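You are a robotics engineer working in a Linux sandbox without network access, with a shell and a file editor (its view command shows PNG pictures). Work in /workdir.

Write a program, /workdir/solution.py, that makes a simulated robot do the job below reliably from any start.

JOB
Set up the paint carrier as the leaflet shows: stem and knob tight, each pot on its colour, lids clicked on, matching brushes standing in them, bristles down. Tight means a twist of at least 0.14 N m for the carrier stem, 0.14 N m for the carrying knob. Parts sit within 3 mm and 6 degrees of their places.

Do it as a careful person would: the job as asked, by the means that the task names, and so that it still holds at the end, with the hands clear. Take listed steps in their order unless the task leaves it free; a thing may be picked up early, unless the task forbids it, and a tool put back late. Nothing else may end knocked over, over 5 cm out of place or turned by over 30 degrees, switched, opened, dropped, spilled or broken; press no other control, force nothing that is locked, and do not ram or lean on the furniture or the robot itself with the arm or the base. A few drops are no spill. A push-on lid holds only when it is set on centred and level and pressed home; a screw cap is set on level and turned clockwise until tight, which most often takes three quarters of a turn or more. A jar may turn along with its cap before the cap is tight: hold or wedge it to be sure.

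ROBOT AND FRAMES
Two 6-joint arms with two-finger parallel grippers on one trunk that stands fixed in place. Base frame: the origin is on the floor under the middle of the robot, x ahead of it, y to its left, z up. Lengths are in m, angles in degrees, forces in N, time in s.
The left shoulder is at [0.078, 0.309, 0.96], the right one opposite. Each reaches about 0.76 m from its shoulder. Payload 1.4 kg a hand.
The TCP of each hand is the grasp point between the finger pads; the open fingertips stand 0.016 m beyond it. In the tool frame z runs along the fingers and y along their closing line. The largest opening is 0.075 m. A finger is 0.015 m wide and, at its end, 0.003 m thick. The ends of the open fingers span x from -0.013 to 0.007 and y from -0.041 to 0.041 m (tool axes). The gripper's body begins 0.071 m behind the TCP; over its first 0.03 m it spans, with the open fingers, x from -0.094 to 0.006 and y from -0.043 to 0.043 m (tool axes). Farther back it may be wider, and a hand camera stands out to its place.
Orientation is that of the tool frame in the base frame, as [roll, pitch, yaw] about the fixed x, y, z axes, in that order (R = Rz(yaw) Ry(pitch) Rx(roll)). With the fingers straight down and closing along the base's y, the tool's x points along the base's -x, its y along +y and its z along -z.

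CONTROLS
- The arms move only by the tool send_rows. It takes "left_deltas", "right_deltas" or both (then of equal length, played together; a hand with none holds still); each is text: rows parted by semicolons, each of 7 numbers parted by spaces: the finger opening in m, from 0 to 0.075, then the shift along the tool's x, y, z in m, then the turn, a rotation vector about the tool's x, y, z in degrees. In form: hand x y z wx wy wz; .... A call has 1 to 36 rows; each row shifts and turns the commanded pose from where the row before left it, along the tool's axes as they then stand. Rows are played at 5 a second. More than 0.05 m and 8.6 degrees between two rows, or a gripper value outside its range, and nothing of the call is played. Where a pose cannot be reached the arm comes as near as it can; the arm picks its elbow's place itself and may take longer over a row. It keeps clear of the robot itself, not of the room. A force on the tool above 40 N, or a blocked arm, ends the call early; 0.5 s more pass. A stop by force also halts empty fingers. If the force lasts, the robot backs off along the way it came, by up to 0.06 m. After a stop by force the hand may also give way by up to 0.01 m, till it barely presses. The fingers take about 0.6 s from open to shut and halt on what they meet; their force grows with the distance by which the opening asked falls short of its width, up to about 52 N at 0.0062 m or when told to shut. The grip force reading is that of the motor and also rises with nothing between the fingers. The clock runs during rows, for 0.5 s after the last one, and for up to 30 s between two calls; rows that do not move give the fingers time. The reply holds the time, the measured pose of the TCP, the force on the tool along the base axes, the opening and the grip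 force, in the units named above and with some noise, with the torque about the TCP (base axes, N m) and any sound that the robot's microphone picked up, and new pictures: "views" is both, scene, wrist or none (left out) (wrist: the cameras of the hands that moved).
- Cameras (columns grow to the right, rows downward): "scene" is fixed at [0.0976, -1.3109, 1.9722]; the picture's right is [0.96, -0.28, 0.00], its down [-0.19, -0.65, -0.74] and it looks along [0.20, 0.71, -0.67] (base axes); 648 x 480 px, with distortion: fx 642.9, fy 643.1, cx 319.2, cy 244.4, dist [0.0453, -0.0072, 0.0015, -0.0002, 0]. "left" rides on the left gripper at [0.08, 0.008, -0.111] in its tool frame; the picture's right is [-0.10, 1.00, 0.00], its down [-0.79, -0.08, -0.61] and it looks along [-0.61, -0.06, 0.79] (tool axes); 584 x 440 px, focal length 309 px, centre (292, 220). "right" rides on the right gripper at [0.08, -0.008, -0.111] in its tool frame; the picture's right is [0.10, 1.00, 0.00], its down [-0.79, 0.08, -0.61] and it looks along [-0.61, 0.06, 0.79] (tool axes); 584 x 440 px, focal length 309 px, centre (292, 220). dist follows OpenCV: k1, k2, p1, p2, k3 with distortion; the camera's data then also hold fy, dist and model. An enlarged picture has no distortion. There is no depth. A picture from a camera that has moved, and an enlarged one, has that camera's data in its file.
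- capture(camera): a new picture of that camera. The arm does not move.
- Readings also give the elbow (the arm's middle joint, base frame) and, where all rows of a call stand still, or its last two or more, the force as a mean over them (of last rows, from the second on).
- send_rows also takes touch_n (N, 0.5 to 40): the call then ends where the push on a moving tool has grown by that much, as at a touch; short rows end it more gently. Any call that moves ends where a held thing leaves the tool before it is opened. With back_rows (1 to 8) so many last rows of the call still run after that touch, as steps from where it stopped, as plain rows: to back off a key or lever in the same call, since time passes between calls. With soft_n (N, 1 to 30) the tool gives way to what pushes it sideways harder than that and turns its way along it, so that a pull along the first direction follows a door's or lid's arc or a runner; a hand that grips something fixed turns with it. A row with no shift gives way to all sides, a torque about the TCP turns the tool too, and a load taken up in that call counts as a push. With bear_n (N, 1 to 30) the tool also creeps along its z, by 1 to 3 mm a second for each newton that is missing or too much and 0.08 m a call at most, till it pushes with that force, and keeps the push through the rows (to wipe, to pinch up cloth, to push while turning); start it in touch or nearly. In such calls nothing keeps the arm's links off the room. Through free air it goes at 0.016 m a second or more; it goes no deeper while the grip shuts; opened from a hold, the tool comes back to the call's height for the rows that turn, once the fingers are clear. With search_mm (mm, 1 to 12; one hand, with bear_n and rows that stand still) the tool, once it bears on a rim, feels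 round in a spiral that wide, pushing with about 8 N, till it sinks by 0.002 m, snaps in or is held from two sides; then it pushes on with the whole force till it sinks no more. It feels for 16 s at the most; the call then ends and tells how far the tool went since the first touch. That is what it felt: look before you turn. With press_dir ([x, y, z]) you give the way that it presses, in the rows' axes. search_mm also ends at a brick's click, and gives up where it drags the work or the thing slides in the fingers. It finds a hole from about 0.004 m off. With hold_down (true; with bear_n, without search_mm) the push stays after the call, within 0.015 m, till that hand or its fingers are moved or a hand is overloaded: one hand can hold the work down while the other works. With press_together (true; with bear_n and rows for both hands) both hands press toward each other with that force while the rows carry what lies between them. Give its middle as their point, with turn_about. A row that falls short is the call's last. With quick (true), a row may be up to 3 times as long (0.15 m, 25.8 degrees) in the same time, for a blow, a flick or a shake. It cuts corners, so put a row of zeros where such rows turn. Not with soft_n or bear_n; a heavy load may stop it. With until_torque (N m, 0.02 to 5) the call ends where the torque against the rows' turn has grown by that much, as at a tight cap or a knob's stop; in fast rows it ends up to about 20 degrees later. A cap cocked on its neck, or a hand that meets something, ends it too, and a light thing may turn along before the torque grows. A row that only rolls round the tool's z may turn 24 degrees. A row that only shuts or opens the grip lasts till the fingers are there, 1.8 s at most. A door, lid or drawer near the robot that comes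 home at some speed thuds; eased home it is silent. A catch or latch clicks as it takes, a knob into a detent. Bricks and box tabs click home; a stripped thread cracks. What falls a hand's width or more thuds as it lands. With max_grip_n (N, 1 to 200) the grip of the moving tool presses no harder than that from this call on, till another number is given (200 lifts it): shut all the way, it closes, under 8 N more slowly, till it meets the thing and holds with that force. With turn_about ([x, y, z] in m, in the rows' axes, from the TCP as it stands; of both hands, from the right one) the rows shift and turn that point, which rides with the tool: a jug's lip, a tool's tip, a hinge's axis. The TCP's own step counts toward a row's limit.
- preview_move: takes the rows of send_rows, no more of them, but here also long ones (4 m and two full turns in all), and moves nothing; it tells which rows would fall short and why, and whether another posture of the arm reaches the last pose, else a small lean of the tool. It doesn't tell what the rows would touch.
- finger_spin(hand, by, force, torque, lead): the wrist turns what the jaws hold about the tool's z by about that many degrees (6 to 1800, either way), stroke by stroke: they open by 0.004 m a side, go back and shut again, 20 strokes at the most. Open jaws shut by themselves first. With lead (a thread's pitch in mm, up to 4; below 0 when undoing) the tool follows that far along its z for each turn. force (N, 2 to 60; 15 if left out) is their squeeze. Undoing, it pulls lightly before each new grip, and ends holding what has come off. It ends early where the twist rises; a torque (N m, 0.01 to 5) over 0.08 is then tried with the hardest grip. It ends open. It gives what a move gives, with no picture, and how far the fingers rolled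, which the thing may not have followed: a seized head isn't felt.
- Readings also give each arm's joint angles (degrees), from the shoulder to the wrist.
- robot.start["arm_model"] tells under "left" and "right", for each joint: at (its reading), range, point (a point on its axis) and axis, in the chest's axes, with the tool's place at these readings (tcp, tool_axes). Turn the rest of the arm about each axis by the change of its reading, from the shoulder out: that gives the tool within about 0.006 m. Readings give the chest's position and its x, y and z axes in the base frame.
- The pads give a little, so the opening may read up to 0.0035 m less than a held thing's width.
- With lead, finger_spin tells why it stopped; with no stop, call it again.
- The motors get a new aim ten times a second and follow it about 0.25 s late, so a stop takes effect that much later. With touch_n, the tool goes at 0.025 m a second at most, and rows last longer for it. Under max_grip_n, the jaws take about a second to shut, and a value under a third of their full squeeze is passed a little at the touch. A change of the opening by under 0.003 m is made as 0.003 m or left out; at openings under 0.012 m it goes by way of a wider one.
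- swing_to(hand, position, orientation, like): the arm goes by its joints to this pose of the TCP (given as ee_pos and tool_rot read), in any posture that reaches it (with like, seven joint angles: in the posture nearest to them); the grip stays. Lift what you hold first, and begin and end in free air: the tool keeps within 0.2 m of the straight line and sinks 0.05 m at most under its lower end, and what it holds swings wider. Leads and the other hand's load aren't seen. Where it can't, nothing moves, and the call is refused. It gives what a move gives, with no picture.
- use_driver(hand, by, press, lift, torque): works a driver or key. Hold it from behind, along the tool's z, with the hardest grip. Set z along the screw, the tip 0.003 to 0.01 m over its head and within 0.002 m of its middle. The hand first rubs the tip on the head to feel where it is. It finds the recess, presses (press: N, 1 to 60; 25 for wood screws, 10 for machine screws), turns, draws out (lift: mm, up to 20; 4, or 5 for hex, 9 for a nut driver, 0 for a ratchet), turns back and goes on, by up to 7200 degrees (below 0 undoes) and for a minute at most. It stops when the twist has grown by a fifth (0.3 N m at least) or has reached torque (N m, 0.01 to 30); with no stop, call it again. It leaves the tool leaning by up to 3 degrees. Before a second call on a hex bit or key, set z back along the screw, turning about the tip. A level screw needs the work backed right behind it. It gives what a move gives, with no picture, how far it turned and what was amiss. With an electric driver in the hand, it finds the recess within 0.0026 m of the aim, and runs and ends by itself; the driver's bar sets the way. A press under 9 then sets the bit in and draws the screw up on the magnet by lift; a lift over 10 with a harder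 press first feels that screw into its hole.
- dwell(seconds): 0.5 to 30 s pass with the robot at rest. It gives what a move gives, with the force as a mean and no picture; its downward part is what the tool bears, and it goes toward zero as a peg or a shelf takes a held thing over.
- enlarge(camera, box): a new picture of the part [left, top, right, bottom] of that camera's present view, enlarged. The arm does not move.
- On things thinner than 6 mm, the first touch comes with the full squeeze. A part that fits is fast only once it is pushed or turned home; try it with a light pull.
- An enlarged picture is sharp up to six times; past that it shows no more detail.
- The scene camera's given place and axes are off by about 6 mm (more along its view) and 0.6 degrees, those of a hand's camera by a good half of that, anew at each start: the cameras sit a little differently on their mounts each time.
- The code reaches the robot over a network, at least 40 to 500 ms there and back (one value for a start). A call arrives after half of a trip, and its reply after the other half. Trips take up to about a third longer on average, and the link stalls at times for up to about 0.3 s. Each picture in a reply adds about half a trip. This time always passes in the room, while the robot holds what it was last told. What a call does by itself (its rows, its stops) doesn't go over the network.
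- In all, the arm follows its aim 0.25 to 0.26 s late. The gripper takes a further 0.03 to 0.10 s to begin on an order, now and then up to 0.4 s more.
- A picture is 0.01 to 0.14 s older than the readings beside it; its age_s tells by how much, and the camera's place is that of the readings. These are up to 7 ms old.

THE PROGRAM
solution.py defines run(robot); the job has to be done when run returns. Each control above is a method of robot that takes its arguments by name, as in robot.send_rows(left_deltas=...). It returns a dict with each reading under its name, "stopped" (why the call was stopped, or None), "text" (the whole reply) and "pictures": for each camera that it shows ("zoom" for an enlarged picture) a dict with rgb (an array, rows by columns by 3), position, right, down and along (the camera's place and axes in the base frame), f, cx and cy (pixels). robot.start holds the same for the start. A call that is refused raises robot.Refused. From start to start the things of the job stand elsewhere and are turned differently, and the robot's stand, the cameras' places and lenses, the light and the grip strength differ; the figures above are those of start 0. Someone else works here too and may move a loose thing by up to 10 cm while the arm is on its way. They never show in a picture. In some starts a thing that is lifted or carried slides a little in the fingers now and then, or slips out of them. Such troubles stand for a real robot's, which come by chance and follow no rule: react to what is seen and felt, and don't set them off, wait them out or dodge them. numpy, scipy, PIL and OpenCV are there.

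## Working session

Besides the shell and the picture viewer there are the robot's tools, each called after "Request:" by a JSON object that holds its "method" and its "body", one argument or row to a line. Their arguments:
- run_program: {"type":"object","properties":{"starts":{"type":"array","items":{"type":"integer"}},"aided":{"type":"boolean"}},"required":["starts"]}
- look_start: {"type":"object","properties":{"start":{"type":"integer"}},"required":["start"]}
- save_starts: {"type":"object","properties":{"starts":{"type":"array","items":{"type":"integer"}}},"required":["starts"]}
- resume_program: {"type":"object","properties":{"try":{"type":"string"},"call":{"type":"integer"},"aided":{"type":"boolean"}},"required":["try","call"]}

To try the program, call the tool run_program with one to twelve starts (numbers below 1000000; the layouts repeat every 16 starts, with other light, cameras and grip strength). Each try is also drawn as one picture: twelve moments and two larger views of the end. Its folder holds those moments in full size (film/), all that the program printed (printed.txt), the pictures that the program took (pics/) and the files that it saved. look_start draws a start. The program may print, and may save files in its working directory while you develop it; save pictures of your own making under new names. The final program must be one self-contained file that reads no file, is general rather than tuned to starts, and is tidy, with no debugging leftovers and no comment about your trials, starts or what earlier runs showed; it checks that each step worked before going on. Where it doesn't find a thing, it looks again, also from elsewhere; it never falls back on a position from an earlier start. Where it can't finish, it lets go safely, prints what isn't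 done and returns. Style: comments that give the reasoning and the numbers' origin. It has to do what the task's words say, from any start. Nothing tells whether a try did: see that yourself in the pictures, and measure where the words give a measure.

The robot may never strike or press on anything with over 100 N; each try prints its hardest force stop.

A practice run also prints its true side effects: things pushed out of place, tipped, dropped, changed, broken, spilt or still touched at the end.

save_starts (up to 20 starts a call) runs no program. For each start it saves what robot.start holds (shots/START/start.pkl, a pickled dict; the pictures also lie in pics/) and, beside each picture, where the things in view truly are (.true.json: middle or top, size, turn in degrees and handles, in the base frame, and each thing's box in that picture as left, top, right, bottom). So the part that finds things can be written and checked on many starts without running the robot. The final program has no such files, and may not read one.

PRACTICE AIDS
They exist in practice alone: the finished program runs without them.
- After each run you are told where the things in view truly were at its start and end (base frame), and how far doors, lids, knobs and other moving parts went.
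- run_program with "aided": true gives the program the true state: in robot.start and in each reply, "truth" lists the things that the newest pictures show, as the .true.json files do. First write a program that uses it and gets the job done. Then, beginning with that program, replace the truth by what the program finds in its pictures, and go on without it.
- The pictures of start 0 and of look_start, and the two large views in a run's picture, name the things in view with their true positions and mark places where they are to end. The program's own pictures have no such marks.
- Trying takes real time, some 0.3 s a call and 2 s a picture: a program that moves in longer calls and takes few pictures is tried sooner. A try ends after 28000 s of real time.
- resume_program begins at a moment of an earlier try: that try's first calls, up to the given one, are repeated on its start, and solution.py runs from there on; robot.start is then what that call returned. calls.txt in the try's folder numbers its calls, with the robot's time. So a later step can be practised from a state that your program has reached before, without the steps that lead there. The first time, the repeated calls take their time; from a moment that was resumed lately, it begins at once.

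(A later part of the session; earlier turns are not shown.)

```bash
cd /workdir; cat dev/src/30*.py dev/src/35*.py
```

```text
# ======================================================================================
# What is where.  The arms' readings are off by millimetres and degrees, so one Kalman
# filter holds both the errors of the two arms and the places of the parts, and every
# picture refines both.  Its frame is the base frame, lifted so that the table is z = 0.
# ======================================================================================

USUAL_TABLE_HEIGHT = 0.74       # first guess only: the filter measures the height
SIGHT = 0.5                     # farther off, a brush is under 7 pixels wide

# The unknowns of one arm: joint zeros, sag (per N m, joints 2 to 5), scale of the gear
# play, twist of the arm's foot, twist of the camera on its mount, and a leftover twist
# of the tool that is drawn anew for each picture.  Means and spreads come from fitting
# this model to views of the carrier base, widened to cover the errors in the data sheet.
ZERO, SAG, PLAY, FOOT, MOUNT, LEFTOVER = (slice(a, b) for a, b in
                                          ((0, 6), (6, 10), (10, 11), (11, 17), (17, 23), (23, 29)))
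ARM_MEAN = np.r_[np.zeros(6), np.array([0.04, -0.03, 0.28, 0.1]) * DEG, 1.0, np.zeros(18)]
ARM_SPREAD = np.r_[np.array([0.4, 0.4, 0.4, 2.5, 2.5, 2.5, 0.03, 0.05, 0.15, 0.4]) * DEG, 0.25,
                   [0.6 * DEG] * 3, [9 * MM] * 3, [0.25 * DEG] * 3, [2.2 * MM] * 3,
                   [0.15 * DEG] * 3, [0.7 * MM] * 3]
PLAY_BY_TRAVEL = np.array([0.12, 0.04, 0.0, 0.01, 0.055, 0.04]) * DEG
PLAY_BY_WEIGHT = np.array([0.0, 0.0, 0.0, 0.15, 0.12, 0.0]) * DEG


def level_spread(xy, z=0.0, yaw=0.0, tilt=0.0):
    """Covariance of a twist from standard deviations."""
    return np.diag(np.square([tilt, tilt, yaw, xy, xy, z]))


def into_axes(pose, spread):
    """A twist's covariance, from outer axes into those of the pose."""
    both = block_diag(pose[:3, :3], pose[:3, :3])
    return both.T @ spread @ both


class World:
    def __init__(self):
        self.base, self.stem, self.knob = Part("base", WOOD), Part("stem", WOOD), Part("knob", ORANGE)
        self.pots = [Part("pot", paint) for paint in PAINTS]
        self.lids = [Part("lid", WHITE) for _ in PAINTS]
        self.brushes = [Part("brush", paint) for paint in PAINTS]
        self.parts = [self.base, self.stem, self.knob] + self.pots + self.lids + self.brushes
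        self.sought, self.surveyed, self.inspected = [self.base], False, False
        self.arms, self.ground = [], Ground()
        # The bar that carries the two arms; the leaflet and the brush rests join it once seen.
        self.fixtures = [Box(shift([0.0, 0.0, 0.105]), [0.32, 0.92, 0.07])]
        size = len(ARM_MEAN)
        self.slot = {side: slice(i * size, (i + 1) * size) for i, side in enumerate(SIDES)}
        self.slot.update({part: slice(2 * size + 6 * i, 2 * size + 6 * i + 6)
                          for i, part in enumerate(self.parts)})
        self.errors = {side: ARM_MEAN.copy() for side in SIDES}
        self.spread = np.diag(np.r_[ARM_SPREAD, ARM_SPREAD, np.zeros(6 * len(self.parts))] ** 2)
        heights = [FOOT.stop - 1, size + FOOT.stop - 1]
        self.spread[np.ix_(heights, heights)] += 0.02 ** 2

    # ---- the parts -------------------------------------------------------------------

    def fitted(self):
        return [part for part in self.parts if part.state == "fitted"]

    def members(self, part):
        """What moves as one with this part.  The brushes stand loosely, so they do not."""
        riders = [rider for rider in self.fitted() if part is self.base and rider.kind != "brush"]
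        return [(part, np.eye(4))] + [(rider, rider.pose) for rider in riders]

    def pose_of(self, part):
        return self.base.pose @ part.pose if part.state == "fitted" else part.pose

    def seat_of(self, part):
        return self.base.pose @ part.seat()

    def solids(self, without=(), frame=np.eye(4)):
        """All parts that are not in a hand.  A lost part counts where it was last seen."""
        return [solid for part in self.parts
                if part.pose is not None and part.state != "held" and part not in without
                for solid in part.solids(inverse(frame) @ self.pose_of(part))]

    def loosen(self, part, xy, yaw):
        """Note that a part may have been pushed about."""
        self.spread[self.slot[part], self.slot[part]] += level_spread(xy, yaw=yaw)

    def put(self, part, pose, spread):
        """Start afresh on a loose part."""
        slot = self.slot[part]
        self.spread[slot, :] = self.spread[:, slot] = 0.0
        self.spread[slot, slot] = spread
        part.state, part.pose, part.misses = "loose", pose, 0

    def lose(self, arm):
        """Note that the arm's load has dropped out of the fingers."""
        part, pose = arm.holding, arm.load_pose()
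        part.state, part.fallen, arm.holding = "lost", True, None
        part.pose = raised(pose, -part.skin(pose)[:, 2].min())

    # ---- the filter ------------------------------------------------------------------

    def begin_picture(self, arm):
        """Forget the last picture's leftover twist, and let the arm's model drift a little,
        as it fits only locally."""
        slot = self.slot[arm.side]
        fresh = slice(slot.start + LEFTOVER.start, slot.stop)
        self.spread[fresh, :] = self.spread[:, fresh] = 0.0
        self.errors[arm.side][LEFTOVER] = 0.0
        drift = np.zeros(len(ARM_MEAN))
        drift[FOOT], drift[LEFTOVER] = [0.01 * DEG] * 3 + [0.08 * MM] * 3, ARM_SPREAD[LEFTOVER]
        self.spread[slot, slot] += np.diag(drift ** 2)

    def sensitivity(self, arm, part):
        """How the part's pose in the camera changes with each unknown of the filter."""
        errors, step = self.errors[arm.side], 1e-5
        camera = arm.camera()
        moves = difference(arm.camera(errors + step * np.eye(len(errors))), camera).T / step
        out = np.zeros((6, len(self.spread)))
        out[:, self.slot[arm.side]] = -lever(place_of(part.pose) - place_of(camera)) @ moves
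        out[:, self.slot[part]] = np.eye(6)
        return block_diag(camera[:3, :3], camera[:3, :3]).T @ out

    def absorb(self, arm, part, match):
        """Kalman update with a fitted outline.  False, and no change, if it is too surprising."""
        strength, directions = np.linalg.eigh(match.information)
        root = np.sqrt(np.maximum(strength, 1.0))
        rows = root[:, None] * directions.T
        surprise = (directions.T @ match.gradient / root
                    - rows @ difference(inverse(arm.camera()) @ part.pose, match.pose))
        # Errors that all edge points share: 0.2 px of blur on the size gives the one in depth.
        sight = place_of(match.pose)
        depth = sight * (0.002 + 0.2 * length(sight) / (arm.focal * max(part.radius, 0.02)))
        shared = block_diag(np.eye(3) * ((0.2 if part is self.base else 1.0) * DEG) ** 2,
                            np.eye(3) * (0.0012 * length(sight)) ** 2 + np.outer(depth, depth))
        link = rows @ self.sensitivity(arm, part)
        expected = inverse(link @ self.spread @ link.T + rows @ shared @ rows.T + np.eye(6))
        if surprise @ expected @ surprise > 30:
            return False
        gain = self.spread @ link.T @ expected
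        change = gain @ surprise
        self.spread -= gain @ link @ self.spread
        self.spread = (self.spread + self.spread.T) / 2
        for side in SIDES:
            self.errors[side] += change[self.slot[side]]
        for other in self.parts:
            if other.state == "loose":
                other.pose = nudge(other.pose, change[self.slot[other]])
        return True

    # ---- pictures --------------------------------------------------------------------

    def outline(self, arm, members):
        """The outline of these parts, with all that may stand between them and this camera."""
        camera, own = arm.camera(), [part for part, _ in members]
        in_the_way = self.solids(own, camera) + [other.body(camera) for other in self.arms if other is not arm]
        if arm.holding is not None:
            in_the_way += arm.holding.solids(arm.holding.pose)
        return Outline(members, in_the_way)

    def observe(self, arm, pictures):
        """Take in the pictures from one camera pose.  Gives the parts that they confirm."""
        self.begin_picture(arm)
        eye = place_of(arm.camera())
        loose = sorted((part for part in self.parts if part.state == "loose"),
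                       key=lambda part: length(place_of(part.pose) - eye) - part.radius)
        seen = [arm.holding] if arm.holding is not None and self.check_load(arm, pictures) else []
        seen += [part for part in loose if self.track(arm, pictures, part)]
        return seen + [part for part in self.sought if part not in seen
                       and (part.state == "lost" or part.state == "loose" and part.misses)
                       and self.discover(arm, pictures[0], part)]

    def check_load(self, arm, pictures):
        """Measure how the held part lies in the fingers.  Between two flat pads it can slide
        along them and swivel about the closing line, and hardly move otherwise."""
        part = arm.holding
        outline = Outline([(part, np.eye(4))], self.solids(frame=arm.camera()), held=True)
        matches = []
        for slide, swivel in ((1.5 * MM, 1.5 * DEG), (6 * MM, 8 * DEG)):
            spread = np.diag(np.square([0.7 * DEG, swivel, 0.7 * DEG, slide, 1.5 * MM, slide]))
            match = outline.fit(pictures, part.pose, into_axes(arm.mount(), spread))
            if match and match.support > max([0.5] + [earlier.support + 0.05 for earlier in matches]):
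                matches.append(match)
                if match.support > 0.85:
                    break
        if matches:
            part.pose = matches[-1].pose
        return bool(matches)

    def track(self, arm, pictures, part):
        """Measure a loose part where it is expected; count a miss if it is not there."""
        camera = arm.camera()
        guess = inverse(camera) @ part.pose
        outline = self.outline(arm, self.members(part))
        points, _, _, shown = outline.points(pictures[0], guess)
        least_points, least_share = (60, 0.15) if part is self.base else (16, 0.45)
        if len(points) < least_points or shown < least_share or length(place_of(guess)) - part.radius > SIGHT:
            return False
        link = self.sensitivity(arm, part)
        spread = 2 * link @ self.spread @ link.T + level_spread(1.5 * MM, 1.5 * MM, 1.5 * DEG, 1.5 * DEG)
        match = outline.fit(pictures, guess, spread)
        if match and match.support > 0.55:
            for _ in range(2):
                if self.absorb(arm, part, match):
                    part.misses = 0
                    return True
                self.loosen(part, 0.01, 10 * DEG)
        part.misses += 1
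        return False

    def discover(self, arm, picture, part):
        """Search the whole picture for a part."""
        camera = arm.camera()
        outline = self.outline(arm, self.members(part))
        blind = np.sqrt(np.diag(self.spread)[self.slot[arm.side]][FOOT][-1])
        spread = into_axes(camera, level_spread(0.004 + 0.15 * part.radius, 0.002 + blind, 6 * DEG,
                                                1.5 * DEG + 2 * blind))
        slid = sorted((outline.slide(picture, inverse(camera) @ pose, spread)
                       for pose in self.guesses(camera, picture, part)), key=lambda item: -item[0])
        matches = [outline.fit([picture], pose, spread) for agreement, pose in slid[:3] if agreement > 0.25]
        matches = [match for match in matches if match and self.convincing(outline, picture, part, match)
                   and self.vacant(part, camera @ match.pose)]
        if not matches:
            return False
        match = max(matches, key=lambda match: match.support)
        before = part.state, part.pose, part.misses, self.spread.copy()
        self.put(part, resting(part, camera @ match.pose),
                 level_spread(0.03, 0.0 if part is self.base else 0.003, 20 * DEG))
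        if self.absorb(arm, part, match):
            return True
        part.state, part.pose, part.misses, self.spread = before
        return False

    @staticmethod
    def convincing(outline, picture, part, match):
        points, _, colour, shown = outline.points(picture, match.pose)
        if part.kind == "base":
            return match.support > 0.65 and shown > 0.3 and len(set(colour) & set(PAINTS)) >= 2
        return match.support > 0.72 and shown > 0.65 and len(points) >= 16

    def others(self, part):
        """The solids that a sighting of this part must not be explained by."""
        return self.fixtures + self.solids([other for other in self.parts if other.state == "lost"]
                                           + [member for member, _ in self.members(part)])

    def vacant(self, part, pose):
        middle = part.middle(pose)[None]
        return all(solid.distance(middle)[0] > min(part.radius, part.height / 2) / 2 for solid in self.others(part))

    def guesses(self, camera, picture, part):
        """Resting poses that could explain the patches of the part's colour."""
        known = self.others(part)
        eye = place_of(camera)
        for pixels in patches(picture, part):
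            rays = picture.rays(pixels) @ camera[:3, :3].T
            if rays[:, 2].max() > -0.1:
                continue
            middle = {"base": BASE_TOP, "brush": 0.014}.get(part.kind, part.height / 2 + 0.003)
            points = eye + rays * ((middle - eye[2]) / rays[:, 2:])
            centre = np.median(points, axis=0)
            area = len(pixels) * (apply(inverse(camera), centre[None])[0, 2] / picture.f) ** 2
            if not (0.3 < area / (2 * part.radius * max(part.height, part.radius)) < 5
                    and centre[0] > 0.1 and length(centre - eye) - part.radius < SIGHT):
                continue
            if part is not self.base and any(solid.hides(eye, centre[None])[0] for solid in known):
                continue
            if part is self.base:
                yield from shift(centre - middle * UP) @ turn("z", np.arange(0, 360, 12) * DEG)
            elif part.kind == "brush":
                along = heading(np.linalg.svd(points - centre, full_matrices=False)[2][0])
                for yaw in (along, along + np.pi):
                    yield shift(centre) @ turn("z", yaw) @ turn("y", np.pi / 2) @ shift(-0.085 * UP)
            else:
                yield shift(centre - part.height / 2 * UP)


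def patches(picture, part):
    """Pixels of each connected patch that could be this part."""
    mask = ((picture.label == part.colour) & (picture.free > 0)).astype(np.uint8)
    mask = cv2.morphologyEx(mask, cv2.MORPH_OPEN, np.ones((3, 3), np.uint8))
    count, index, stats, _ = cv2.connectedComponentsWithStats(mask, connectivity=4)
    for i in range(1, count):
        if stats[i, cv2.CC_STAT_AREA] > 80:
            yield np.argwhere(index == i)[:, ::-1]


def resting(part, pose):
    """The nearest pose in which the part rests on the table or on a tray."""
    if part.kind == "brush":
        pose = aligned(pose, unit(pose[:3, 2] * [1, 1, 0]))
        pose[2, 3] = 0.016
    else:
        pose = aligned(pose, UP)
        pose[2, 3] = 0.0 if part.kind == "base" else 0.003
    return pose


class Ground:
    """A map of the table top in 5 mm cells: bare table, tray floors and tray rims."""

    CELL, CORNER, SHAPE = 0.005, np.array([0.05, -0.85]), (180, 340)

    def __init__(self):
        index = np.indices(self.SHAPE).reshape(2, -1).T
        self.points = np.c_[self.CORNER + self.CELL * index, np.full(len(index), TRAY_FLOOR)]
        self.votes = np.zeros(len(index))               # for tray, less those against
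        self.heights = np.full(self.SHAPE, TRAY_RIM)    # unmapped ground may be a rim
        self.even = np.zeros(self.SHAPE)                # radius of level ground round each cell

    def cell(self, points):
        index = np.rint((points[..., :2] - self.CORNER) / self.CELL).astype(int)
        return tuple(np.moveaxis(np.clip(index, 0, np.array(self.SHAPE) - 1), -1, 0))

    def height(self, points):
        return self.heights[self.cell(points)]

    def add(self, picture, camera, solids):
        """Count the colour of each cell that the picture shows from nearby."""
        seen = apply(inverse(camera), self.points)
        pixels = picture.project(seen)
        keep = np.flatnonzero((seen[:, 2] > 0.05) & (length(seen) < 0.55) & (picture.at(picture.free, pixels) > 0))
        for solid in solids:
            keep = keep[~solid.hides(place_of(camera), self.points[keep])]
        label = picture.at(picture.label, pixels[keep])
        self.votes[keep] += 1.0 * (label == TRAY) - 1.0 * (label == WHITE)

    def finish(self, footprints):
        """Draw the map.  footprints are points on the parts' feet: a tray is a patch of its
        colour that reaches to some, and since the table is convex, all between is on it."""
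        under = self.cell(footprints)
        mask = cv2.morphologyEx((self.votes > 0).reshape(self.SHAPE).astype(np.uint8), cv2.MORPH_OPEN,
                                np.ones((5, 5), np.uint8))
        count, patch = cv2.connectedComponents(cv2.dilate(mask, np.ones((5, 5), np.uint8)))
        support = [np.transpose(under)[:, ::-1]]
        self.heights[:] = 0.0
        for number in set(patch[under]) - {0}:
            cells = np.argwhere((patch == number) & (mask > 0))[:, ::-1]
            if len(cells) * self.CELL ** 2 > 0.02:
                support.append(np.rint(cv2.boxPoints(cv2.minAreaRect(cells))).astype(np.int32))
                cv2.fillConvexPoly(self.heights, support[-1], TRAY_FLOOR)
                cv2.polylines(self.heights, support[-1:], True, TRAY_RIM, 3)
        level = np.zeros(self.SHAPE, np.uint8)
        cv2.fillConvexPoly(level, cv2.convexHull(np.vstack(support).astype(np.int32)), 1)
        level[self.heights == TRAY_RIM] = 0
        self.even = self.CELL * cv2.distanceTransform(level, cv2.DIST_L2, 5)


def printed_points(views):
    """Points of the room, by crossing the sight lines of features that two views share."""
    sift, sights = cv2.SIFT_create(contrastThreshold=0.02), []
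    for picture, camera in views:
        grey = np.clip(255 * picture.rgb.mean(axis=2), 0, 255).astype(np.uint8)
        features, looks = sift.detectAndCompute(grey, picture.free)
        if len(features) > 1:
            rays = unit(picture.rays([feature.pt for feature in features])) @ camera[:3, :3].T
            sights.append((place_of(camera), rays, looks))
    points = []
    for (eye, rays, looks), (other_eye, other_rays, other_looks) in itertools.combinations(sights, 2):
        for best, second in cv2.BFMatcher().knnMatch(looks, other_looks, k=2):
            ray, other_ray = rays[best.queryIdx], other_rays[best.trainIdx]
            if best.distance < 0.75 * second.distance and ray @ other_ray < np.cos(6 * DEG):
                far, other_far = np.linalg.lstsq(np.c_[ray, -other_ray], other_eye - eye, rcond=None)[0]
                if min(far, other_far) > 0.18 and length(eye + far * ray - other_eye - other_far * other_ray) < 0.004:
                    points.append(eye + far * ray)
    return np.reshape(points, (-1, 3))


def sheet_through(points):
    """The leaflet as a box round the steep plane that holds most of the points, or None."""
    if len(points) < 20:
        return None
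    trios = points[np.random.default_rng(0).integers(len(points), size=(400, 3))]
    normals = unit(np.cross(trios[:, 1] - trios[:, 0], trios[:, 2] - trios[:, 0]))
    near = np.abs(np.sum((points - trios[:, :1]) * normals[:, None], axis=2)) < 0.008
    points = points[near[np.argmax(near.sum(axis=1) * (length(normals[:, :2]) > 0.5))]]
    points = points[np.sum(length(points[:, None] - points) < 0.04, axis=1) > 4]
    if len(points) < 15:
        return None
    normal = np.linalg.svd(points - points.mean(axis=0), full_matrices=False)[2][2]
    level = unit(np.cross(UP, normal))
    pose = np.eye(4)
    pose[:3, :3] = np.c_[level, np.cross(normal, level), normal]
    own = points @ pose[:3, :3]
    # The print stops up to 0.025 m short of the sheet's edge.
    return Box(pose @ shift((own.min(axis=0) + own.max(axis=0)) / 2), np.ptp(own, axis=0) + [0.05, 0.05, 0])
```

```bash
cd /workdir; cat dev/src/40*.py dev/src/50*.py dev/src/60*.py dev/src/65*.py
```

```text
# ======================================================================================
# One arm: its readings, its true pose as the filter has it, its moves and its pictures.
# ======================================================================================

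MOST_ROWS = 36
# Paces as (shift, turn) a row; the control allows 0.05 m and 8.6 degrees.
BRISK, STEADY, SLOW = (0.03, 6.5 * DEG), (0.01, 5 * DEG), (0.003, 3 * DEG)
STIFFNESS = 3500.0      # N/m: how the push grows as the command goes on past a touch


class Setback(Exception):
    """A step did not work out; the message says what was seen or felt."""


class Arm:
    def __init__(self, robot, side, world):
        self.robot, self.side, self.sign, self.world = robot, side, SIDES[side], world
        self.holding, self.latest, self.heard = None, None, ""
        self.slack = np.zeros(6)        # side of the gear play that each joint rests on, -1 to 1
        self.take_readings(robot.start)
        self.aim = self.read            # the commanded joint angles
        self.grip = WIDE_OPEN           # the commanded opening
        shot = robot.start["pictures"][side]
        self.focal = shot["f"]
        self.nominal_mount = inverse(forward(self.sign, self.read)) @ camera_pose(shot)

    def take_readings(self, reply):
        pose = shift(reply[self.side + "_ee_pos"])
        pose[:3, :3] = Rotation.from_euler("xyz", reply[self.side + "_tool_rot"], degrees=True).as_matrix()
        self.read = joints_for(self.sign, pose)
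        self.weight = weight_torques(self.sign, self.read)
        self.opening = reply[self.side + "_opening"]
        self.force = np.array(reply.get(self.side + "_mean force", reply[self.side + "_contact_force"]))
        self.torque = np.array(reply[self.side + "_torque"])

    # ---- from readings to the truth; errors may be a stack of the filter's unknowns -------

    def joint_errors(self, errors):
        out = errors[..., ZERO] + errors[..., PLAY] * (PLAY_BY_WEIGHT * np.tanh(self.weight / 0.1)
                                                       - PLAY_BY_TRAVEL * self.slack)
        out[..., 1:5] += errors[..., SAG] * self.weight[1:5]
        return out

    def foot(self, errors):
        """Carries the base frame of this arm's readings into the world."""
        at = shoulder(self.sign)
        return nudge(shift(at - USUAL_TABLE_HEIGHT * UP), errors[..., FOOT]) @ shift(-at)

    def pose_at(self, joints, errors=None):
        """The tool's true pose when the joints read like this."""
        errors = self.world.errors[self.side] if errors is None else errors
        pose = self.foot(errors) @ forward(self.sign, joints + self.joint_errors(errors))
        return pose @ nudge(np.eye(4), errors[..., LEFTOVER])

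    def joints_at(self, pose):
        """What the joints read when the tool truly is at this pose."""
        errors = self.world.errors[self.side]
        own = inverse(self.foot(errors)) @ pose @ inverse(nudge(np.eye(4), errors[LEFTOVER]))
        return joints_for(self.sign, own) - self.joint_errors(errors)

    def tool(self):
        return self.pose_at(self.read)

    def mount(self, errors=None):
        errors = self.world.errors[self.side] if errors is None else errors
        return nudge(self.nominal_mount, errors[..., MOUNT])

    def camera(self, errors=None):
        return self.pose_at(self.read, errors) @ self.mount(errors)

    def load_pose(self):
        return self.camera() @ self.holding.pose

    def hold(self):
        """The tool's pose in the frame of the part that it holds."""
        return inverse(self.mount() @ self.holding.pose)

    def links(self, joints):
        centres, radii = link_balls(self.sign, joints)
        return apply(self.foot(self.world.errors[self.side]), centres), radii

    def body(self, frame=np.eye(4)):
        """The whole arm as a rough solid, for the other arm to keep away from."""
        centres, radii = self.links(self.read)
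        hand = apply(self.tool(), np.array([[-0.01, 0, -0.02], [-0.045, 0, -0.09], [0.05, 0, -0.12]]))
        return Balls(apply(inverse(frame), np.r_[centres, hand]), np.r_[radii, 0.06, 0.08, 0.06] + 0.01)

    # ---- moves -----------------------------------------------------------------------

    def play(self, path=(), rest=0, **options):
        """Command these joint angles, one a row, then rest for some rows.  Gives the reply."""
        path = [self.aim, *path]
        path += path[-1:] * rest
        for first in range(0, len(path) - 1, MOST_ROWS):
            reply = self.send(np.array(path[first:first + MOST_ROWS + 1]), options)
            if reply["stopped"]:
                break
        return reply

    def send(self, path, options):
        poses = forward(self.sign, path)
        steps = difference(inverse(poses[:-1]) @ poses[1:], np.eye(4))
        rows = "; ".join(" ".join(f"{value:.6f}" for value in (self.grip, *step[3:], *step[:3] / DEG))
                         for step in steps)
        before = self.read
        try:
            reply = self.robot.send_rows(**{self.side + "_deltas": rows}, **options)
        except self.robot.Refused as refusal:
            raise Setback(f"a move was refused: {refusal}") from None
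        self.heard += str(reply.get("heard", ""))
        for arm in self.world.arms:
            arm.take_readings(reply)
        for step in np.diff(path, axis=0) + (self.read - before - path[-1] + path[0]) / len(steps):
            self.slack = np.clip(self.slack + step / PLAY_BY_TRAVEL.max(), -1, 1)
        self.aim = path[-1]
        fell_short = any("out of reach" in key for key in reply)
        if fell_short or reply["stopped"] or "search_mm" in options:
            self.aim = self.read
        elif "bear_n" in options:
            # The robot has crept down by itself; the push tells how deep the command now lies.
            sunk = poses[-1, 2, 3] - forward(self.sign, self.read)[2, 3] + self.force[2] / STIFFNESS
            self.aim = joints_for(self.sign, raised(poses[-1], -sunk))
        if fell_short:
            raise Setback(f"the {self.side} arm could not reach a pose")
        if reply["stopped"] and not {"touch_n", "until_torque", "search_mm"} & set(options):
            raise Setback(f"a move was stopped: {reply['stopped']}")
        return reply

    def follow(self, path, pace, rest=0, **options):
        """Command a dense path of joint angles at a pace, with a gentle start and end."""
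        steps = difference(forward(self.sign, path[1:]), forward(self.sign, path[:-1]))
        effort = np.max([length(steps[:, 3:]) / pace[0], length(steps[:, :3]) / pace[1],
                         np.abs(np.diff(path, axis=0)).max(axis=1) / (1.5 * pace[1])], axis=0)
        along = np.r_[0, np.cumsum(effort + 1e-9)]
        count = np.arange(int(np.ceil(min(along[-1] + 2, 3 * along[-1]))))
        stations = np.cumsum(np.minimum(np.minimum(count, count[::-1]) + 1, 3))
        stations = stations * along[-1] / stations[-1]
        rows = np.column_stack([np.interp(stations, along, column) for column in path.T])
        return self.play(rows, rest, **options)

    def glide(self, goal, pace=STEADY, rest=0, **options):
        """Take the command to a pose on a straight line."""
        start = self.pose_at(self.aim)
        path = self.joints_at(nudge(start, np.linspace(0, 1, 12)[:, None] * difference(goal, start)))
        if joint_room(path).min() < min(joint_room(self.aim), 0) - 0.1 * DEG:
            raise Setback(f"a straight move lies outside the {self.side} arm's range")
        return self.follow(path, pace, rest, **options)

    def correct(self, goal, pace=STEADY, rest=0, **options):
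        """Move the command by what the tool still lacks to a pose, which takes out the trailing."""
        return self.glide(nudge(self.pose_at(self.aim), difference(goal, self.tool())), pace, rest, **options)

    def settle(self, goal, within):
        """Correct till the tool is this near to a pose sideways, and twice that in height.
        The soft joints overshoot a small step, so each step is 0.6 of what is lacking."""
        for _ in range(6):
            lack = difference(goal, self.tool())
            if max(length(lack[3:5]), abs(lack[5]) / 2) < within and length(lack[:3]) < 1 * DEG:
                break
            if length(lack[3:]) > 0.005 or length(lack[:3]) > 3 * DEG:
                self.correct(goal, rest=1)
            else:
                self.play([self.joints_at(nudge(self.pose_at(self.aim), 0.6 * lack))], rest=2)

    def set_fingers(self, opening, **options):
        self.grip = float(np.clip(opening, 0, WIDE_OPEN))
        self.play(rest=1, **options)

    # ---- pictures --------------------------------------------------------------------

    def pictures(self, close_up=None):
        """A picture, and an enlarged one of the part of it that shows the points close_up."""
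        shots = [self.robot.capture(camera=self.side)["pictures"][self.side]]
        self.read = joints_for(self.sign, camera_pose(shots[0]) @ inverse(self.nominal_mount))
        settings = white_level(shots[0]["rgb"]), inverse(self.mount()), self.opening
        whole = Picture(shots[0], *settings)
        if close_up is not None:
            pixels = whole.project(apply(inverse(self.camera()), close_up))
            size = np.array(whole.label.shape[::-1])
            low, high = np.clip([pixels.min(axis=0) - 14, pixels.max(axis=0) + 14], 0, size).astype(int)
            if 0.05 < ((high - low) / size).min() and ((high - low) / size).max() < 0.7:
                reply = self.robot.enlarge(camera=self.side, box=[*low.tolist(), *high.tolist()])
                return [whole, Picture(reply["pictures"]["zoom"], *settings)]
        return [whole]

    def look(self, close_up=None):
        """Take pictures and learn from them.  Gives the parts that they confirm."""
        self.latest = self.pictures(close_up)
        return self.world.observe(self, self.latest)


def camera_pose(shot):
    pose = shift(shot["position"])
    pose[:3, :3] = Rotation.from_matrix(np.c_[shot["right"], shot["down"], shot["along"]]).as_matrix()
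    return pose


# ======================================================================================
# Ways through the room.
# ======================================================================================

SAFE_GAP = 0.02         # in travel the tool trails its command and cuts corners by up to 0.01 m
JOINT_SPARE = 4 * DEG   # kept free at each joint's end, for corrections
NEARLY_SHUT = 0.015     # the fingers hide least of the picture like this
RELAXED = np.array([5, 95, 60]) * DEG   # joints 2 to 4 with the hand high and away from the shoulder


class Obstacles:
    """All that one arm has to keep clear of, as things stand."""

    def __init__(self, arm, without=()):
        self.arm = arm
        self.solids = arm.world.solids(without) + arm.world.fixtures
        self.solids += [other.body() for other in arm.world.arms if other is not arm and other not in without]

    def gaps(self, joints, opening, loaded=False):
        """For each row of joint angles: the least gap to anything, and apart from that, the
        gap between the ground and the fingertips or their load."""
        arm = self.arm
        balls = hand_balls(arm.sign, opening)
        if loaded and arm.holding is not None:
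            balls = np.r_[balls, arm.holding.balls(arm.mount() @ arm.holding.pose)]
        hand = apply(arm.pose_at(joints), balls[:, :3])
        links, link_radii = arm.links(joints)
        centres, radii = np.concatenate([hand, links], axis=1), np.r_[balls[:, 3], link_radii]
        ground, tips = centres[..., 2] - radii - arm.world.ground.height(centres), radii < 0.004
        gaps = [solid.distance(centres) - radii for solid in self.solids] + [ground[:, ~tips]]
        # The robot stops a hand that comes near its own shoulder or the mast between the arms.
        gaps += [length((hand - shoulder(arm.sign))[..., :2]) - balls[:, 3] - 0.06, hand[..., 0] - 0.06]
        return np.min([gap.min(axis=1) for gap in gaps], axis=0), ground[:, tips].min(axis=1)


def ladder(arm, joints):
    """Postures that rise from this one by a centimetre each, drawn in where the reach ends."""
    pose = arm.pose_at(joints)
    inward = unit((shoulder(arm.sign) - place_of(pose)) * [1, 1, 0])
    rungs, drawn = [joints], 0.0
    while len(rungs) < 21 and drawn < 0.01 * len(rungs):
        rung = arm.joints_at(shift(0.01 * len(rungs) * UP + drawn * inward) @ pose)
        if joint_room(rung) > min(JOINT_SPARE, joint_room(joints)) - 0.5 * DEG:
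            rungs.append(rung)
        else:
            drawn += 0.002
    return np.array(rungs)


def route(arm, goal, opening):
    """A dense path to these joint angles: straight up, across in joint space, straight down.
    The lowest clear one is taken; where there is none, the crossing bows toward a relaxed arm."""
    obstacles = Obstacles(arm)
    ladders = [ladder(arm, arm.aim), ladder(arm, goal)]
    rung_gaps = [np.minimum(*obstacles.gaps(rungs, opening, loaded=True)) for rungs in ladders]
    best, best_lack = None, np.inf
    choices = itertools.product(*([n for n in (0, 2, 4, 7, 10, 13, 16, 20) if n < len(rungs) - 1]
                                  + [len(rungs) - 1] for rungs in ladders))
    for bow, (up, down) in itertools.product((0.0, 0.4, 0.8), sorted(choices, key=length)):
        ends = np.array([ladders[0][up], ladders[1][down]])
        detour = bow * np.r_[0, RELAXED - ends.mean(axis=0)[1:4], 0, 0]
        share = np.linspace(0, 1, 2 + int(np.max(np.ptp(ends, axis=0) + 3 * np.abs(detour)) / (2 * DEG)))
        across = ends[0] + np.outer(share, ends[1] - ends[0]) + np.outer(np.sin(np.pi * share), detour)
        # Close to its ends, a way cannot be clearer than they are.
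        spots = place_of(arm.pose_at(across))
        lack, wanted = 0.0, SAFE_GAP
        for gaps, count, spot in zip(rung_gaps, (up, down), spots[[0, -1]]):
            lack = max(lack, min(0.7 * gaps[0] - 0.001, gaps[0], SAFE_GAP) - gaps[:count + 1].min())
            wanted = np.minimum(wanted, max(0.8 * gaps[0], 0.004) + 0.25 * length(spots - spot))
        gaps = np.minimum(*obstacles.gaps(across, opening, loaded=True))
        lack = max(lack, np.max(wanted - gaps))
        if lack < best_lack and lack < SAFE_GAP / 2 and gaps.min() > 0.002:
            best, best_lack = np.r_[ladders[0][:up], across, ladders[1][:down][::-1]], lack
            if lack <= 0:
                break
    return best


def travel(arm, goal, opening=None):
    """Go to a tool pose through free air; empty fingers go to the opening on the way."""
    joints = arm.joints_at(goal)
    path = route(arm, joints, max(arm.opening, opening or 0)) if joint_room(joints) > 0 else None
    if path is None:
        raise Setback(f"no clear way for the {arm.side} arm")
    if opening is not None and arm.holding is None:
        arm.grip = opening
    arm.follow(path, BRISK)


def rest_pose(arm):
    """Beside its own shoulder and 0.25 m over the table: clear of the work and the other arm."""
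    return tool_pose([0.24, 0.50 * arm.sign, 0.25], 45 * DEG * arm.sign, 10 * DEG)


def park(arm):
    if length(place_of(arm.tool()) - place_of(rest_pose(arm))) > 0.05:
        travel(arm, rest_pose(arm))


def take_over(arm):
    """Only one arm at a time is out over the table."""
    for other in arm.world.arms:
        if other is not arm:
            park(other)


def viewpoints(arm, spot, lowest):
    """Tool poses that show a spot in the free upper part of the picture, the most natural
    first.  The fingertips stay higher than lowest."""
    grid = np.array(list(itertools.product((0.24, 0.3, 0.37, 0.45), range(-75, 76, 25),
                                           range(-30, 46, 15), (-25, 0, 25))))
    distance, (yaw, lean, roll) = grid[:, 0], grid[:, 1:].T * DEG
    sight = unit(np.array([-0.33, 0.0, 0.94]))
    poses = (shift(spot) @ turn("z", heading(spot - shoulder(arm.sign)) + yaw) @ turn("x", roll)
             @ turn("y", np.pi - lean) @ shift(-distance[:, None] * sight - place_of(arm.mount())))
    order = np.argsort(4 * np.abs(distance - 0.3) + np.abs(yaw) + np.abs(lean) + 2 * np.abs(roll))
    poses = poses[order][joint_room(arm.joints_at(poses[order])) > 2 * JOINT_SPARE]
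    if len(poses) == 0:
        return poses
    things, ground = Obstacles(arm).gaps(arm.joints_at(poses), NEARLY_SHUT, loaded=True)
    return poses[(things > 1.5 * SAFE_GAP) & (ground > lowest)]


# ======================================================================================
# Finding things.
# ======================================================================================

OVER_THE_KIT = 0.14     # no loose part is taller than the stem, 0.10 m
# Spots whose views cover all of the table that the left arm can reach; the right arm's mirror them.
SWEEP = np.array([[0.42, 0.0, 0], [0.27, 0.0, 0], [0.27, 0.25, 0], [0.27, 0.5, 0], [0.42, 0.55, 0],
                  [0.44, 0.27, 0], [0.62, 0.45, 0], [0.64, 0.2, 0], [0.56, -0.04, 0]])
# The kit is laid out on both sides of the base; spots for the left side, from the base.
BESIDE_BASE = np.array([[-0.08, 0.22, 0], [-0.08, 0.40, 0], [0.05, 0.42, 0], [0.05, 0.22, 0],
                        [0.19, 0.24, 0], [0.20, 0.42, 0]])


def look_at(arm, spot, attempt=0, lowest=OVER_THE_KIT):
    """Look at a spot from above; each further attempt is from another side.  Gives the parts seen."""
    take_over(arm)
    poses = viewpoints(arm, spot, lowest)
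    if len(poses) == 0:
        return []
    travel(arm, poses[spread_out(arm.joints_at(poses), attempt + 1)[-1]], NEARLY_SHUT)
    return arm.look()


def spread_out(joints, count):
    """Indices of postures that differ as much as they can, beginning with the first."""
    chosen = [0]
    while len(chosen) < count:
        chosen.append(int(np.argmax(cdist(joints, joints[chosen]).min(axis=1))))
    return chosen


def nearest_arm(world, spot):
    return min(world.arms, key=lambda arm: length((spot - shoulder(arm.sign))[:2]))


def search(world, part):
    """Look for a part where it was last seen, round about there, then all over the table."""
    views = []
    if part.pose is not None:
        spot = part.middle(part.pose) * [1, 1, 0]
        views += [(nearest_arm(world, spot), spot, attempt) for attempt in range(3)]
        views += [(nearest_arm(world, spot), spot + offset, 0) for offset in circle(0.12, 0, 4)]
    views += [(arm, spot, attempt) for attempt in range(2) for arm in world.arms
              for spot in SWEEP * [1, arm.sign, 1]]
    if not any(part in look_at(*view) for view in views):
        raise Setback(f"the {part} is nowhere to be seen")


def calibrate(arm):
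    """Look at the base with very different wrist postures, which sorts out the joints' errors."""
    base = arm.world.base
    spots = list(SWEEP * [1, arm.sign, 1]) if base.pose is None else [place_of(base.pose)]
    if not any(base in look_at(arm, spot, attempt) for attempt in range(3) for spot in spots):
        raise Setback(f"the {arm.side} camera does not find the carrier's base")
    spot = base.middle(base.pose)
    poses = viewpoints(arm, spot, OVER_THE_KIT)
    # The leaflet stands behind the base and is not mapped yet.
    poses = poses[place_of(poses)[:, 0] < spot[0] + 0.02]
    waiting = list(poses[spread_out(arm.joints_at(poses), 7)[1:]]) if len(poses) else []
    while waiting:
        waiting.sort(key=lambda pose: -length(arm.joints_at(pose) - arm.read))
        travel(arm, waiting.pop())
        arm.look()


def leaflet_views(arm):
    """Three pictures across the base, from places 0.08 m apart."""
    views, centre = [], place_of(arm.world.base.pose)
    for aside, height in ((0.14, 0.22), (0.20, 0.27), (0.26, 0.22)):
        spot = np.array([centre[0] - 0.04, centre[1] + aside * arm.sign, height])
        pose = tool_pose(spot, heading(centre + [0.3, 0, 0] - spot), 50 * DEG)
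        if joint_room(arm.joints_at(pose)) > JOINT_SPARE and route(arm, arm.joints_at(pose), 0) is not None:
            travel(arm, pose)
            arm.look()
            views.append((arm.latest[0], arm.camera()))
    return views


def survey(world):
    """Calibrate both arms, then map the leaflet, the parts, the trays and the brush rests."""
    views = []
    for arm in world.arms:
        calibrate(arm)
        views += leaflet_views(arm)
    points = printed_points(views)
    behind = points - place_of(world.base.pose)
    leaflet = sheet_through(points[(behind[:, 0] > 0.05) & (length(behind) < 0.6) & (points[:, 2] > 0.012)])
    world.fixtures += [leaflet] if leaflet else []

    world.sought = world.parts
    for arm in reversed(world.arms):
        for spot in place_of(world.base.pose) + BESIDE_BASE * [1, arm.sign, 1]:
            look_at(arm, spot)
            world.ground.add(arm.latest[0], arm.camera(), world.solids() + world.fixtures)
    for part in world.parts:
        if part.state == "lost":
            search(world, part)
    found = [part for part in world.parts if part.state == "loose"]
    world.ground.finish(np.vstack([part.skin(part.pose) for part in found]))
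    for brush in world.brushes:
        if brush in found and brush.middle(brush.pose)[2] > TRAY_FLOOR + brush.radius + 0.003:
            along = shift(place_of(brush.pose) * [1, 1, 0]) @ turn("z", heading(brush.pose[:3, 2]))
            world.fixtures += [Box(along @ shift([station, 0, 0]), REST_SIZE) for station in REST_STATIONS]
    world.surveyed = True


def gauge(arm, part):
    """Measure a fitted part against the base in the arm's latest picture.  True if it is seen at
    its seat, within the 3 mm and 6 degrees of the job once it has been made fast."""
    world, camera = arm.world, arm.camera()
    guess = inverse(camera) @ world.pose_of(part)
    outline = world.outline(arm, [(part, np.eye(4))])
    points, _, _, shown = outline.points(arm.latest[0], guess)
    if len(points) < 20 or shown < 0.2:
        return False
    # Its mate holds each part on the axis; only a brush has room to lean.
    spread = level_spread(0.7 * MM, 3 * MM, 1 * DEG, (3 if part.kind == "brush" else 0.7) * DEG)
    match = outline.fit(arm.latest, guess, into_axes(camera, spread))
    if match is None or match.support < 0.55:
        trace("gauge", str(part), "unseen", match and match.support)
        return False
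    found = inverse(world.base.pose) @ camera @ match.pose
    height = found[2, 3] - part.seat()[2, 3]
    trace("gauge", str(part), (place_of(found) - place_of(part.seat())) / MM, "%.1f" % (tilt_of(found) / DEG), "%.2f" % match.support)
    rest = 0.0 if part.fast else HANDLING[part.kind].rest
    if not (-0.003 < height < rest + 0.003 and tilt_of(found) < 6 * DEG):
        return False
    part.pose = found if part.kind == "brush" else raised(part.seat(), np.clip(height, 0, rest))
    return True


def confirm(world, parts, arm=None):
    """Make sure that these fitted parts are at their seats: in the latest picture of the arm, if
    one is given, else from several sides.  A part that is not counts as lost."""
    doubtful = [part for part in parts if arm is None or not gauge(arm, part)]
    for attempt, viewer in itertools.product(range(3), world.arms):
        if doubtful and world.base in look_at(viewer, world.base.middle(world.base.pose) + 0.04 * UP, attempt):
            doubtful = [part for part in doubtful if not gauge(viewer, part)]
    for part in doubtful:
        part.state, part.pose, part.fast = "lost", world.pose_of(part), False
    if doubtful:
        raise Setback("not seen in place: " + ", ".join(map(str, doubtful)))
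```

```bash
cd /workdir; cat dev/src/70*.py dev/src/80*.py
```

```text
# ======================================================================================
# Choosing grips.  The closing line always crosses the part's axis at a right angle, so a
# grip is a lean and a height, and the hand may stand at any angle round the axis.
# ======================================================================================

class Handling:
    """How one kind of part is handled, in degrees, mm and N.

    grips: groups of (leans of the tool against the axis, heights of the pinch over the foot,
    tool z of the pinch, extra cost).  gap: left on each side by the open fingers.
    squeeze: grip force.  entry: how far over its seat the part first meets its mate.
    rest: how far over its seat it stays till it is screwed or pressed home."""

    def __init__(self, grips, gap, squeeze, entry, rest):
        lean, height, depth, self.costs = np.array([
            (lean * DEG, height * MM, depth * MM, cost)
            for leans, heights, depth, cost in grips for lean in leans for height in heights]).T
        self.grips = tool_pose(np.outer(height, UP), 0.0, lean) @ shift(-np.outer(depth, UP))
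        self.gap, self.squeeze, self.entry, self.rest = gap * MM, squeeze, entry * MM, rest * MM


# An upright tool reaches only about 0.5 m, so grips lean forward.  A grip that leans by about 60
# degrees serves a lying part as well as a standing one: that stands up the brushes, and fallen parts.
HANDLING = {
    "stem": Handling([((10, 20, 30, 40, 50), (70,), 4, 0), ((-75, -60, -10, 60, 75), (66,), 8, 2)],
                     gap=8, squeeze=35, entry=14, rest=4),
    "knob": Handling([((0, 10, 20, 30, 40), (16,), 6, 0), ((-25, -12, 50, 60), (16,), 6, 1)],
                     gap=8, squeeze=35, entry=14, rest=7),
    "pot": Handling([((15, 25, 35, 45), (40,), 4, 0), ((-15, 0, 55, 62), (40,), 4, 0.5),
                     ((-75, -60, -45), (36,), 4, 2)], gap=7, squeeze=25, entry=16, rest=0),
    "lid": Handling([((0, 10, 20, 30, 40), (11,), 10, 0), ((-25, -12, 50), (11,), 10, 1)],
                    gap=6, squeeze=45, entry=13, rest=1.6),
    "brush": Handling([((-46, -54, -62), (84, 126), 10, 0), ((-75, -60, -45, 45, 60, 75), (90, 120), 14, 3)],
                      gap=7, squeeze=25, entry=50, rest=0),
}
ROUND_THE_AXIS = turn("z", np.arange(0, 360, 10) * DEG)


def opening_for(part):
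    return 2 * (part.radius + HANDLING[part.kind].gap)


def awkwardness(arm, obstacles, poses, opening, headroom):
    """A cost for working at each of these tool poses: near 0 for a relaxed arm with room
    round the hand, infinite where the hand does not fit or cannot rise by headroom."""
    joints = arm.joints_at(poses)
    room = np.minimum(joint_room(joints), joint_room(arm.joints_at(raised(poses, headroom))))
    cost, within = np.full(room.shape, np.inf), room > JOINT_SPARE
    if within.any():
        things, ground = obstacles.gaps(joints[within], opening)
        terms = [np.maximum(0.014 - things, 0) / 0.004, np.maximum(0.002 - ground, 0) / 0.001,
                 np.maximum(16 * DEG - room[within], 0) / (8 * DEG),
                 (joints[within, 4] - np.pi / 2) / (60 * DEG), joints[within, 5] / (120 * DEG)]
        cost[within] = np.where((things > 0.002) & (ground > -0.001), np.sum(np.square(terms), axis=0), np.inf)
    return cost


class Options:
    """For each grip, the best way for an arm to hold a part at a pose: its cost and tool pose."""

    def __init__(self, arm, part, pose, grips=None, headroom=0.03):
        grips = HANDLING[part.kind].grips if grips is None else grips
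        obstacles = Obstacles(arm, [part] + arm.world.arms)
        poses = pose @ ROUND_THE_AXIS @ grips[:, None]
        self.round = awkwardness(arm, obstacles, poses, opening_for(part), headroom)
        self.cost, self.tool = self.round.min(axis=1), poses[np.arange(len(grips)), self.round.argmin(axis=1)]


def best_tool_pose(arm, part, pose, grip, headroom=0.03):
    options = Options(arm, part, pose, grip[None], headroom)
    if not np.isfinite(options.cost[0]):
        raise Setback(f"the {arm.side} hand has no room or reach for this grip on the {part}")
    return options.tool[0]


def free_places(world, part):
    """Poses, 0.04 m apart, in which the part can be put down on level ground clear of all else."""
    ground = world.ground
    spots = ground.points.reshape(*ground.SHAPE, 3)[::8, ::8].reshape(-1, 3).copy()
    spots[:, 2] = ground.height(spots)
    room = part.height / 2 if part.kind == "brush" else part.radius
    spots = spots[ground.even[ground.cell(spots)] > room + 0.005]
    for solid in world.solids([part]) + world.fixtures:
        spots = spots[solid.distance(spots + 0.01 * UP) > room + 0.02]
    if part.kind != "brush":
        return shift(spots)
    return shift(spots + part.radius * UP) @ turn("y", -np.pi / 2) @ shift(-part.height / 2 * UP)


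# ======================================================================================
# Handling one part.
# ======================================================================================

HOVER = 0.02    # the hand stops this far short of a goal for a last look


def downward(arm):
    return (arm.tool()[:3, :3].T @ -UP).round(4).tolist()


def rise(arm, height):
    rungs = ladder(arm, arm.aim)[:1 + max(round(height / 0.01), 0)]
    if len(rungs) > 1:
        arm.follow(rungs, STEADY)


def close_in(arm, part, goal):
    """Bring the open fingers round a part, which may be moved meanwhile.  goal() gives the
    tool's pose for the place where the part is believed to be."""
    world = arm.world
    landmark = world.base if part.state == "fitted" else part
    take_over(arm)
    for _ in range(3):
        tool, expected = goal(), world.pose_of(part)
        # The fingertips reach up to 0.018 m below the TCP.
        clear = part.skin(expected)[:, 2].max() + 0.018 + HOVER - tool[2, 3]
        rungs = ladder(arm, arm.joints_at(tool))[:1 + round(clear / 0.01)]
        travel(arm, arm.pose_at(rungs[-1]), opening_for(part))
        if landmark not in arm.look(part.skin(expected) if part is landmark else None):
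            landmark.misses += 1
            raise Setback(f"the {landmark} is not seen where it was")
        if length(part.skin(world.pose_of(part)) - part.skin(expected)).max() < 0.008:
            break
    local = inverse(expected) @ tool
    arm.correct(raised(world.pose_of(part) @ local, 0.004))
    if landmark not in arm.look() and landmark.misses:
        raise Setback(f"the {part} is not seen between the fingers")
    if length(place_of(world.pose_of(part) @ local) - place_of(arm.tool())) > 0.015:
        raise Setback(f"the {part} is not between the fingers")
    arm.settle(world.pose_of(part) @ local, 0.001)


def squeeze(arm, part, force):
    """Shut the fingers and check that they meet the part.  The pads give by up to 0.0035 m."""
    arm.set_fingers(0, max_grip_n=force)
    if not -0.0045 < arm.opening - 2 * part.radius < 0.003:
        raise Setback(f"the fingers shut to {arm.opening:.4f} m, which is not the {part}'s width")


def pick_up(arm, part, grip):
    """Grip a loose part, lift it and see how it lies in the fingers."""
    close_in(arm, part, lambda: best_tool_pose(arm, part, part.pose, grip))
    squeeze(arm, part, HANDLING[part.kind].squeeze)
    # The two flat pads centre the part and square it up.
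    local = inverse(arm.tool()) @ part.pose
    local = aligned(local, unit(local[:3, 2] * [1, 0, 1]))
    local[1, 3] = 0.0
    arm.holding, part.state, part.pose = part, "held", inverse(arm.mount()) @ local
    rise(arm, HOVER)
    look_at_load(arm)
    trace("held", difference(arm.mount() @ part.pose, local) / np.repeat([DEG, MM], 3), arm.opening)


def look_at_load(arm):
    """Look, and make sure that the part is still in the hand.  Gives the parts seen."""
    for _ in range(2):
        seen = arm.look(arm.holding.skin(arm.load_pose()))
        if arm.holding in seen:
            return seen
    raise Setback(f"the {arm.holding} is not seen in the fingers")


def over(arm, seat, height):
    """The nearest tool pose that holds the part in line with the seat, this high over it."""
    load = aligned(arm.load_pose(), seat[:3, 2])
    load[:3, 3] = place_of(seat) + height * UP
    return load @ arm.hold()


def offset_from(arm, seat):
    """How the held part's foot lies from the seat, and the angle between their axes."""
    relative = inverse(seat) @ arm.load_pose()
    return seat[:3, :3] @ place_of(relative), tilt_of(relative)


def line_up(arm):
    """Bring the held part just over the mouth of its seat.  Part and base are measured in the
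    same picture, so the arm's and the camera's errors drop out."""
    world, part = arm.world, arm.holding
    entry = HANDLING[part.kind].entry
    for _ in range(4):
        take_over(arm)
        expected = world.seat_of(part)
        travel(arm, raised(best_tool_pose(arm, part, expected, arm.hold(), entry + HOVER), entry + HOVER))
        if world.base not in look_at_load(arm):
            search(world, world.base)
        elif length(offset_from(arm, world.seat_of(part))[0][:2]) < 0.015:
            break
    # The wells leave 0.5 mm round a pot, and each mouth's chamfer about 1 mm more.
    for tolerance in np.array([0.7, 0.7, 0.8, 1.0, 1.5]) * MM:
        arm.settle(over(arm, world.seat_of(part), entry + 0.004), 0.5 * MM)
        seen = look_at_load(arm)
        offset, tilt = offset_from(arm, world.seat_of(part))
        trace("line_up", offset / MM, tilt / DEG)
        if world.base in seen and length(offset[:2]) < tolerance and tilt < 2.5 * DEG * tolerance / MM:
            return
    raise Setback(f"the {part} does not come to rest over its place")


def lower(arm, seat, heights):
    """Take the held part down through these heights over the seat.  True, and no farther, once
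    it bears on something: the push has grown by twice what the joints' friction feigns."""
    free = arm.force[2]
    for height in heights:
        arm.correct(over(arm, seat, height), SLOW, rest=2)
        trace("lower", height / MM, offset_from(arm, seat)[0] / MM, arm.force, free)
        if arm.force[2] - free > 4:
            return True
    return False


def let_go(arm):
    part, pose = arm.holding, arm.load_pose()
    arm.set_fingers(opening_for(part))
    arm.holding = None
    arm.world.put(part, pose, level_spread(0.004, 0.002, 5 * DEG, 2 * DEG))


def set_in(arm):
    """Put the held part into its seat and let go of it."""
    world, part = arm.world, arm.holding
    handling = HANDLING[part.kind]
    for _ in range(3):
        line_up(arm)
        seat, arm.heard = world.seat_of(part), ""
        # The first step goes only 4 mm in, so a part that meets the rim is pushed with 14 N at most.
        first, last = handling.entry - 0.004, handling.rest - 0.0005
        if lower(arm, seat, np.linspace(first, last, 2 + int((first - last) / 0.016))):
            if offset_from(arm, seat)[0][2] > handling.rest + 0.003:
                arm.play(rest=3, bear_n=8, search_mm=4, press_dir=downward(arm))
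        look_at_load(arm)
        height = offset_from(arm, world.seat_of(part))[0][2]
        trace("in", offset_from(arm, world.seat_of(part))[0] / MM)
        if height < handling.rest + 0.0035:
            break
        rise(arm, handling.entry + HOVER - height)
    else:
        raise Setback(f"the {part} stays {height:.4f} m over its seat")
    if part.kind == "lid" and "snap" not in arm.heard:
        # The grip carries about 20 N before the lid slides in it.
        push(arm, 20)
    let_go(arm)
    part.state, part.pose = "fitted", raised(part.seat(), handling.rest)
    part.fast = handling.rest == 0 or part.kind == "lid" and "snap" in arm.heard
    arm.look()
    confirm(world, [part], arm)


def push(arm, force):
    """From a touch, push down with about this force and come back."""
    start = arm.pose_at(arm.aim)
    arm.glide(raised(start, -force / STIFFNESS - 0.001), SLOW, rest=2)
    trace("push", force, arm.force, arm.heard)
    arm.glide(start, SLOW)


def press_home(world, lid):
    """Press a lid that sits on its pot till it clicks, with both fingertips in its funnel."""
    # The lowest corner of a leaning fingertip is to lie on the lid's middle line, 2.5 mm under its rim.
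    leans = np.arange(10, 51, 10) * DEG
    touches = tool_pose((lid.height - 0.0025) * UP, 0.0, leans) @ shift([-FINGER_BACK, 0, -FINGER[0, 0]])
    costs = np.array([Options(arm, lid, world.pose_of(lid), touches).cost + leans for arm in world.arms])
    arm, touch = (things[i] for things, i in zip((world.arms, touches), np.unravel_index(costs.argmin(), costs.shape)))
    take_over(arm)
    local = inverse(world.pose_of(lid)) @ best_tool_pose(arm, lid, world.pose_of(lid), touch)
    travel(arm, raised(world.pose_of(lid) @ local, HOVER), 0.032)
    if world.base not in arm.look():
        raise Setback("the base is not seen under the hand")
    arm.settle(raised(world.pose_of(lid) @ local, 0.004), 0.001)
    arm.heard = ""
    arm.correct(world.pose_of(lid) @ local, SLOW)
    # A click takes up to about 25 N, and the robot stops a move at 40 N.
    for force in (22, 28, 34):
        push(arm, force)
        if "snap" in arm.heard:
            lid.fast = True
            break
    rise(arm, HOVER)
    arm.look()
    confirm(world, [lid], arm)
    if not lid.fast:
        raise Setback("a lid does not click")


def put_down(arm, pose=None):
    """Put the held part down on the table, by default at a free place nearby."""
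    part = arm.holding
    if pose is None:
        places = free_places(arm.world, part)
        costs = [Options(arm, part, place, arm.hold()[None]).cost[0]
                 + 10 * length(place_of(place) - place_of(arm.load_pose())) for place in places]
        if not np.isfinite(costs).any():
            raise Setback(f"there is no free place for the {part}")
        pose = places[np.argmin(costs)]
    take_over(arm)
    travel(arm, raised(best_tool_pose(arm, part, pose, arm.hold()), HOVER))
    arm.look(part.skin(arm.load_pose()))
    arm.settle(over(arm, pose, 0.006), 0.002)
    lower(arm, pose, np.arange(0.001, -0.007, -0.002))
    let_go(arm)
    rise(arm, HOVER)
    if part not in arm.look():
        part.misses += 1
```

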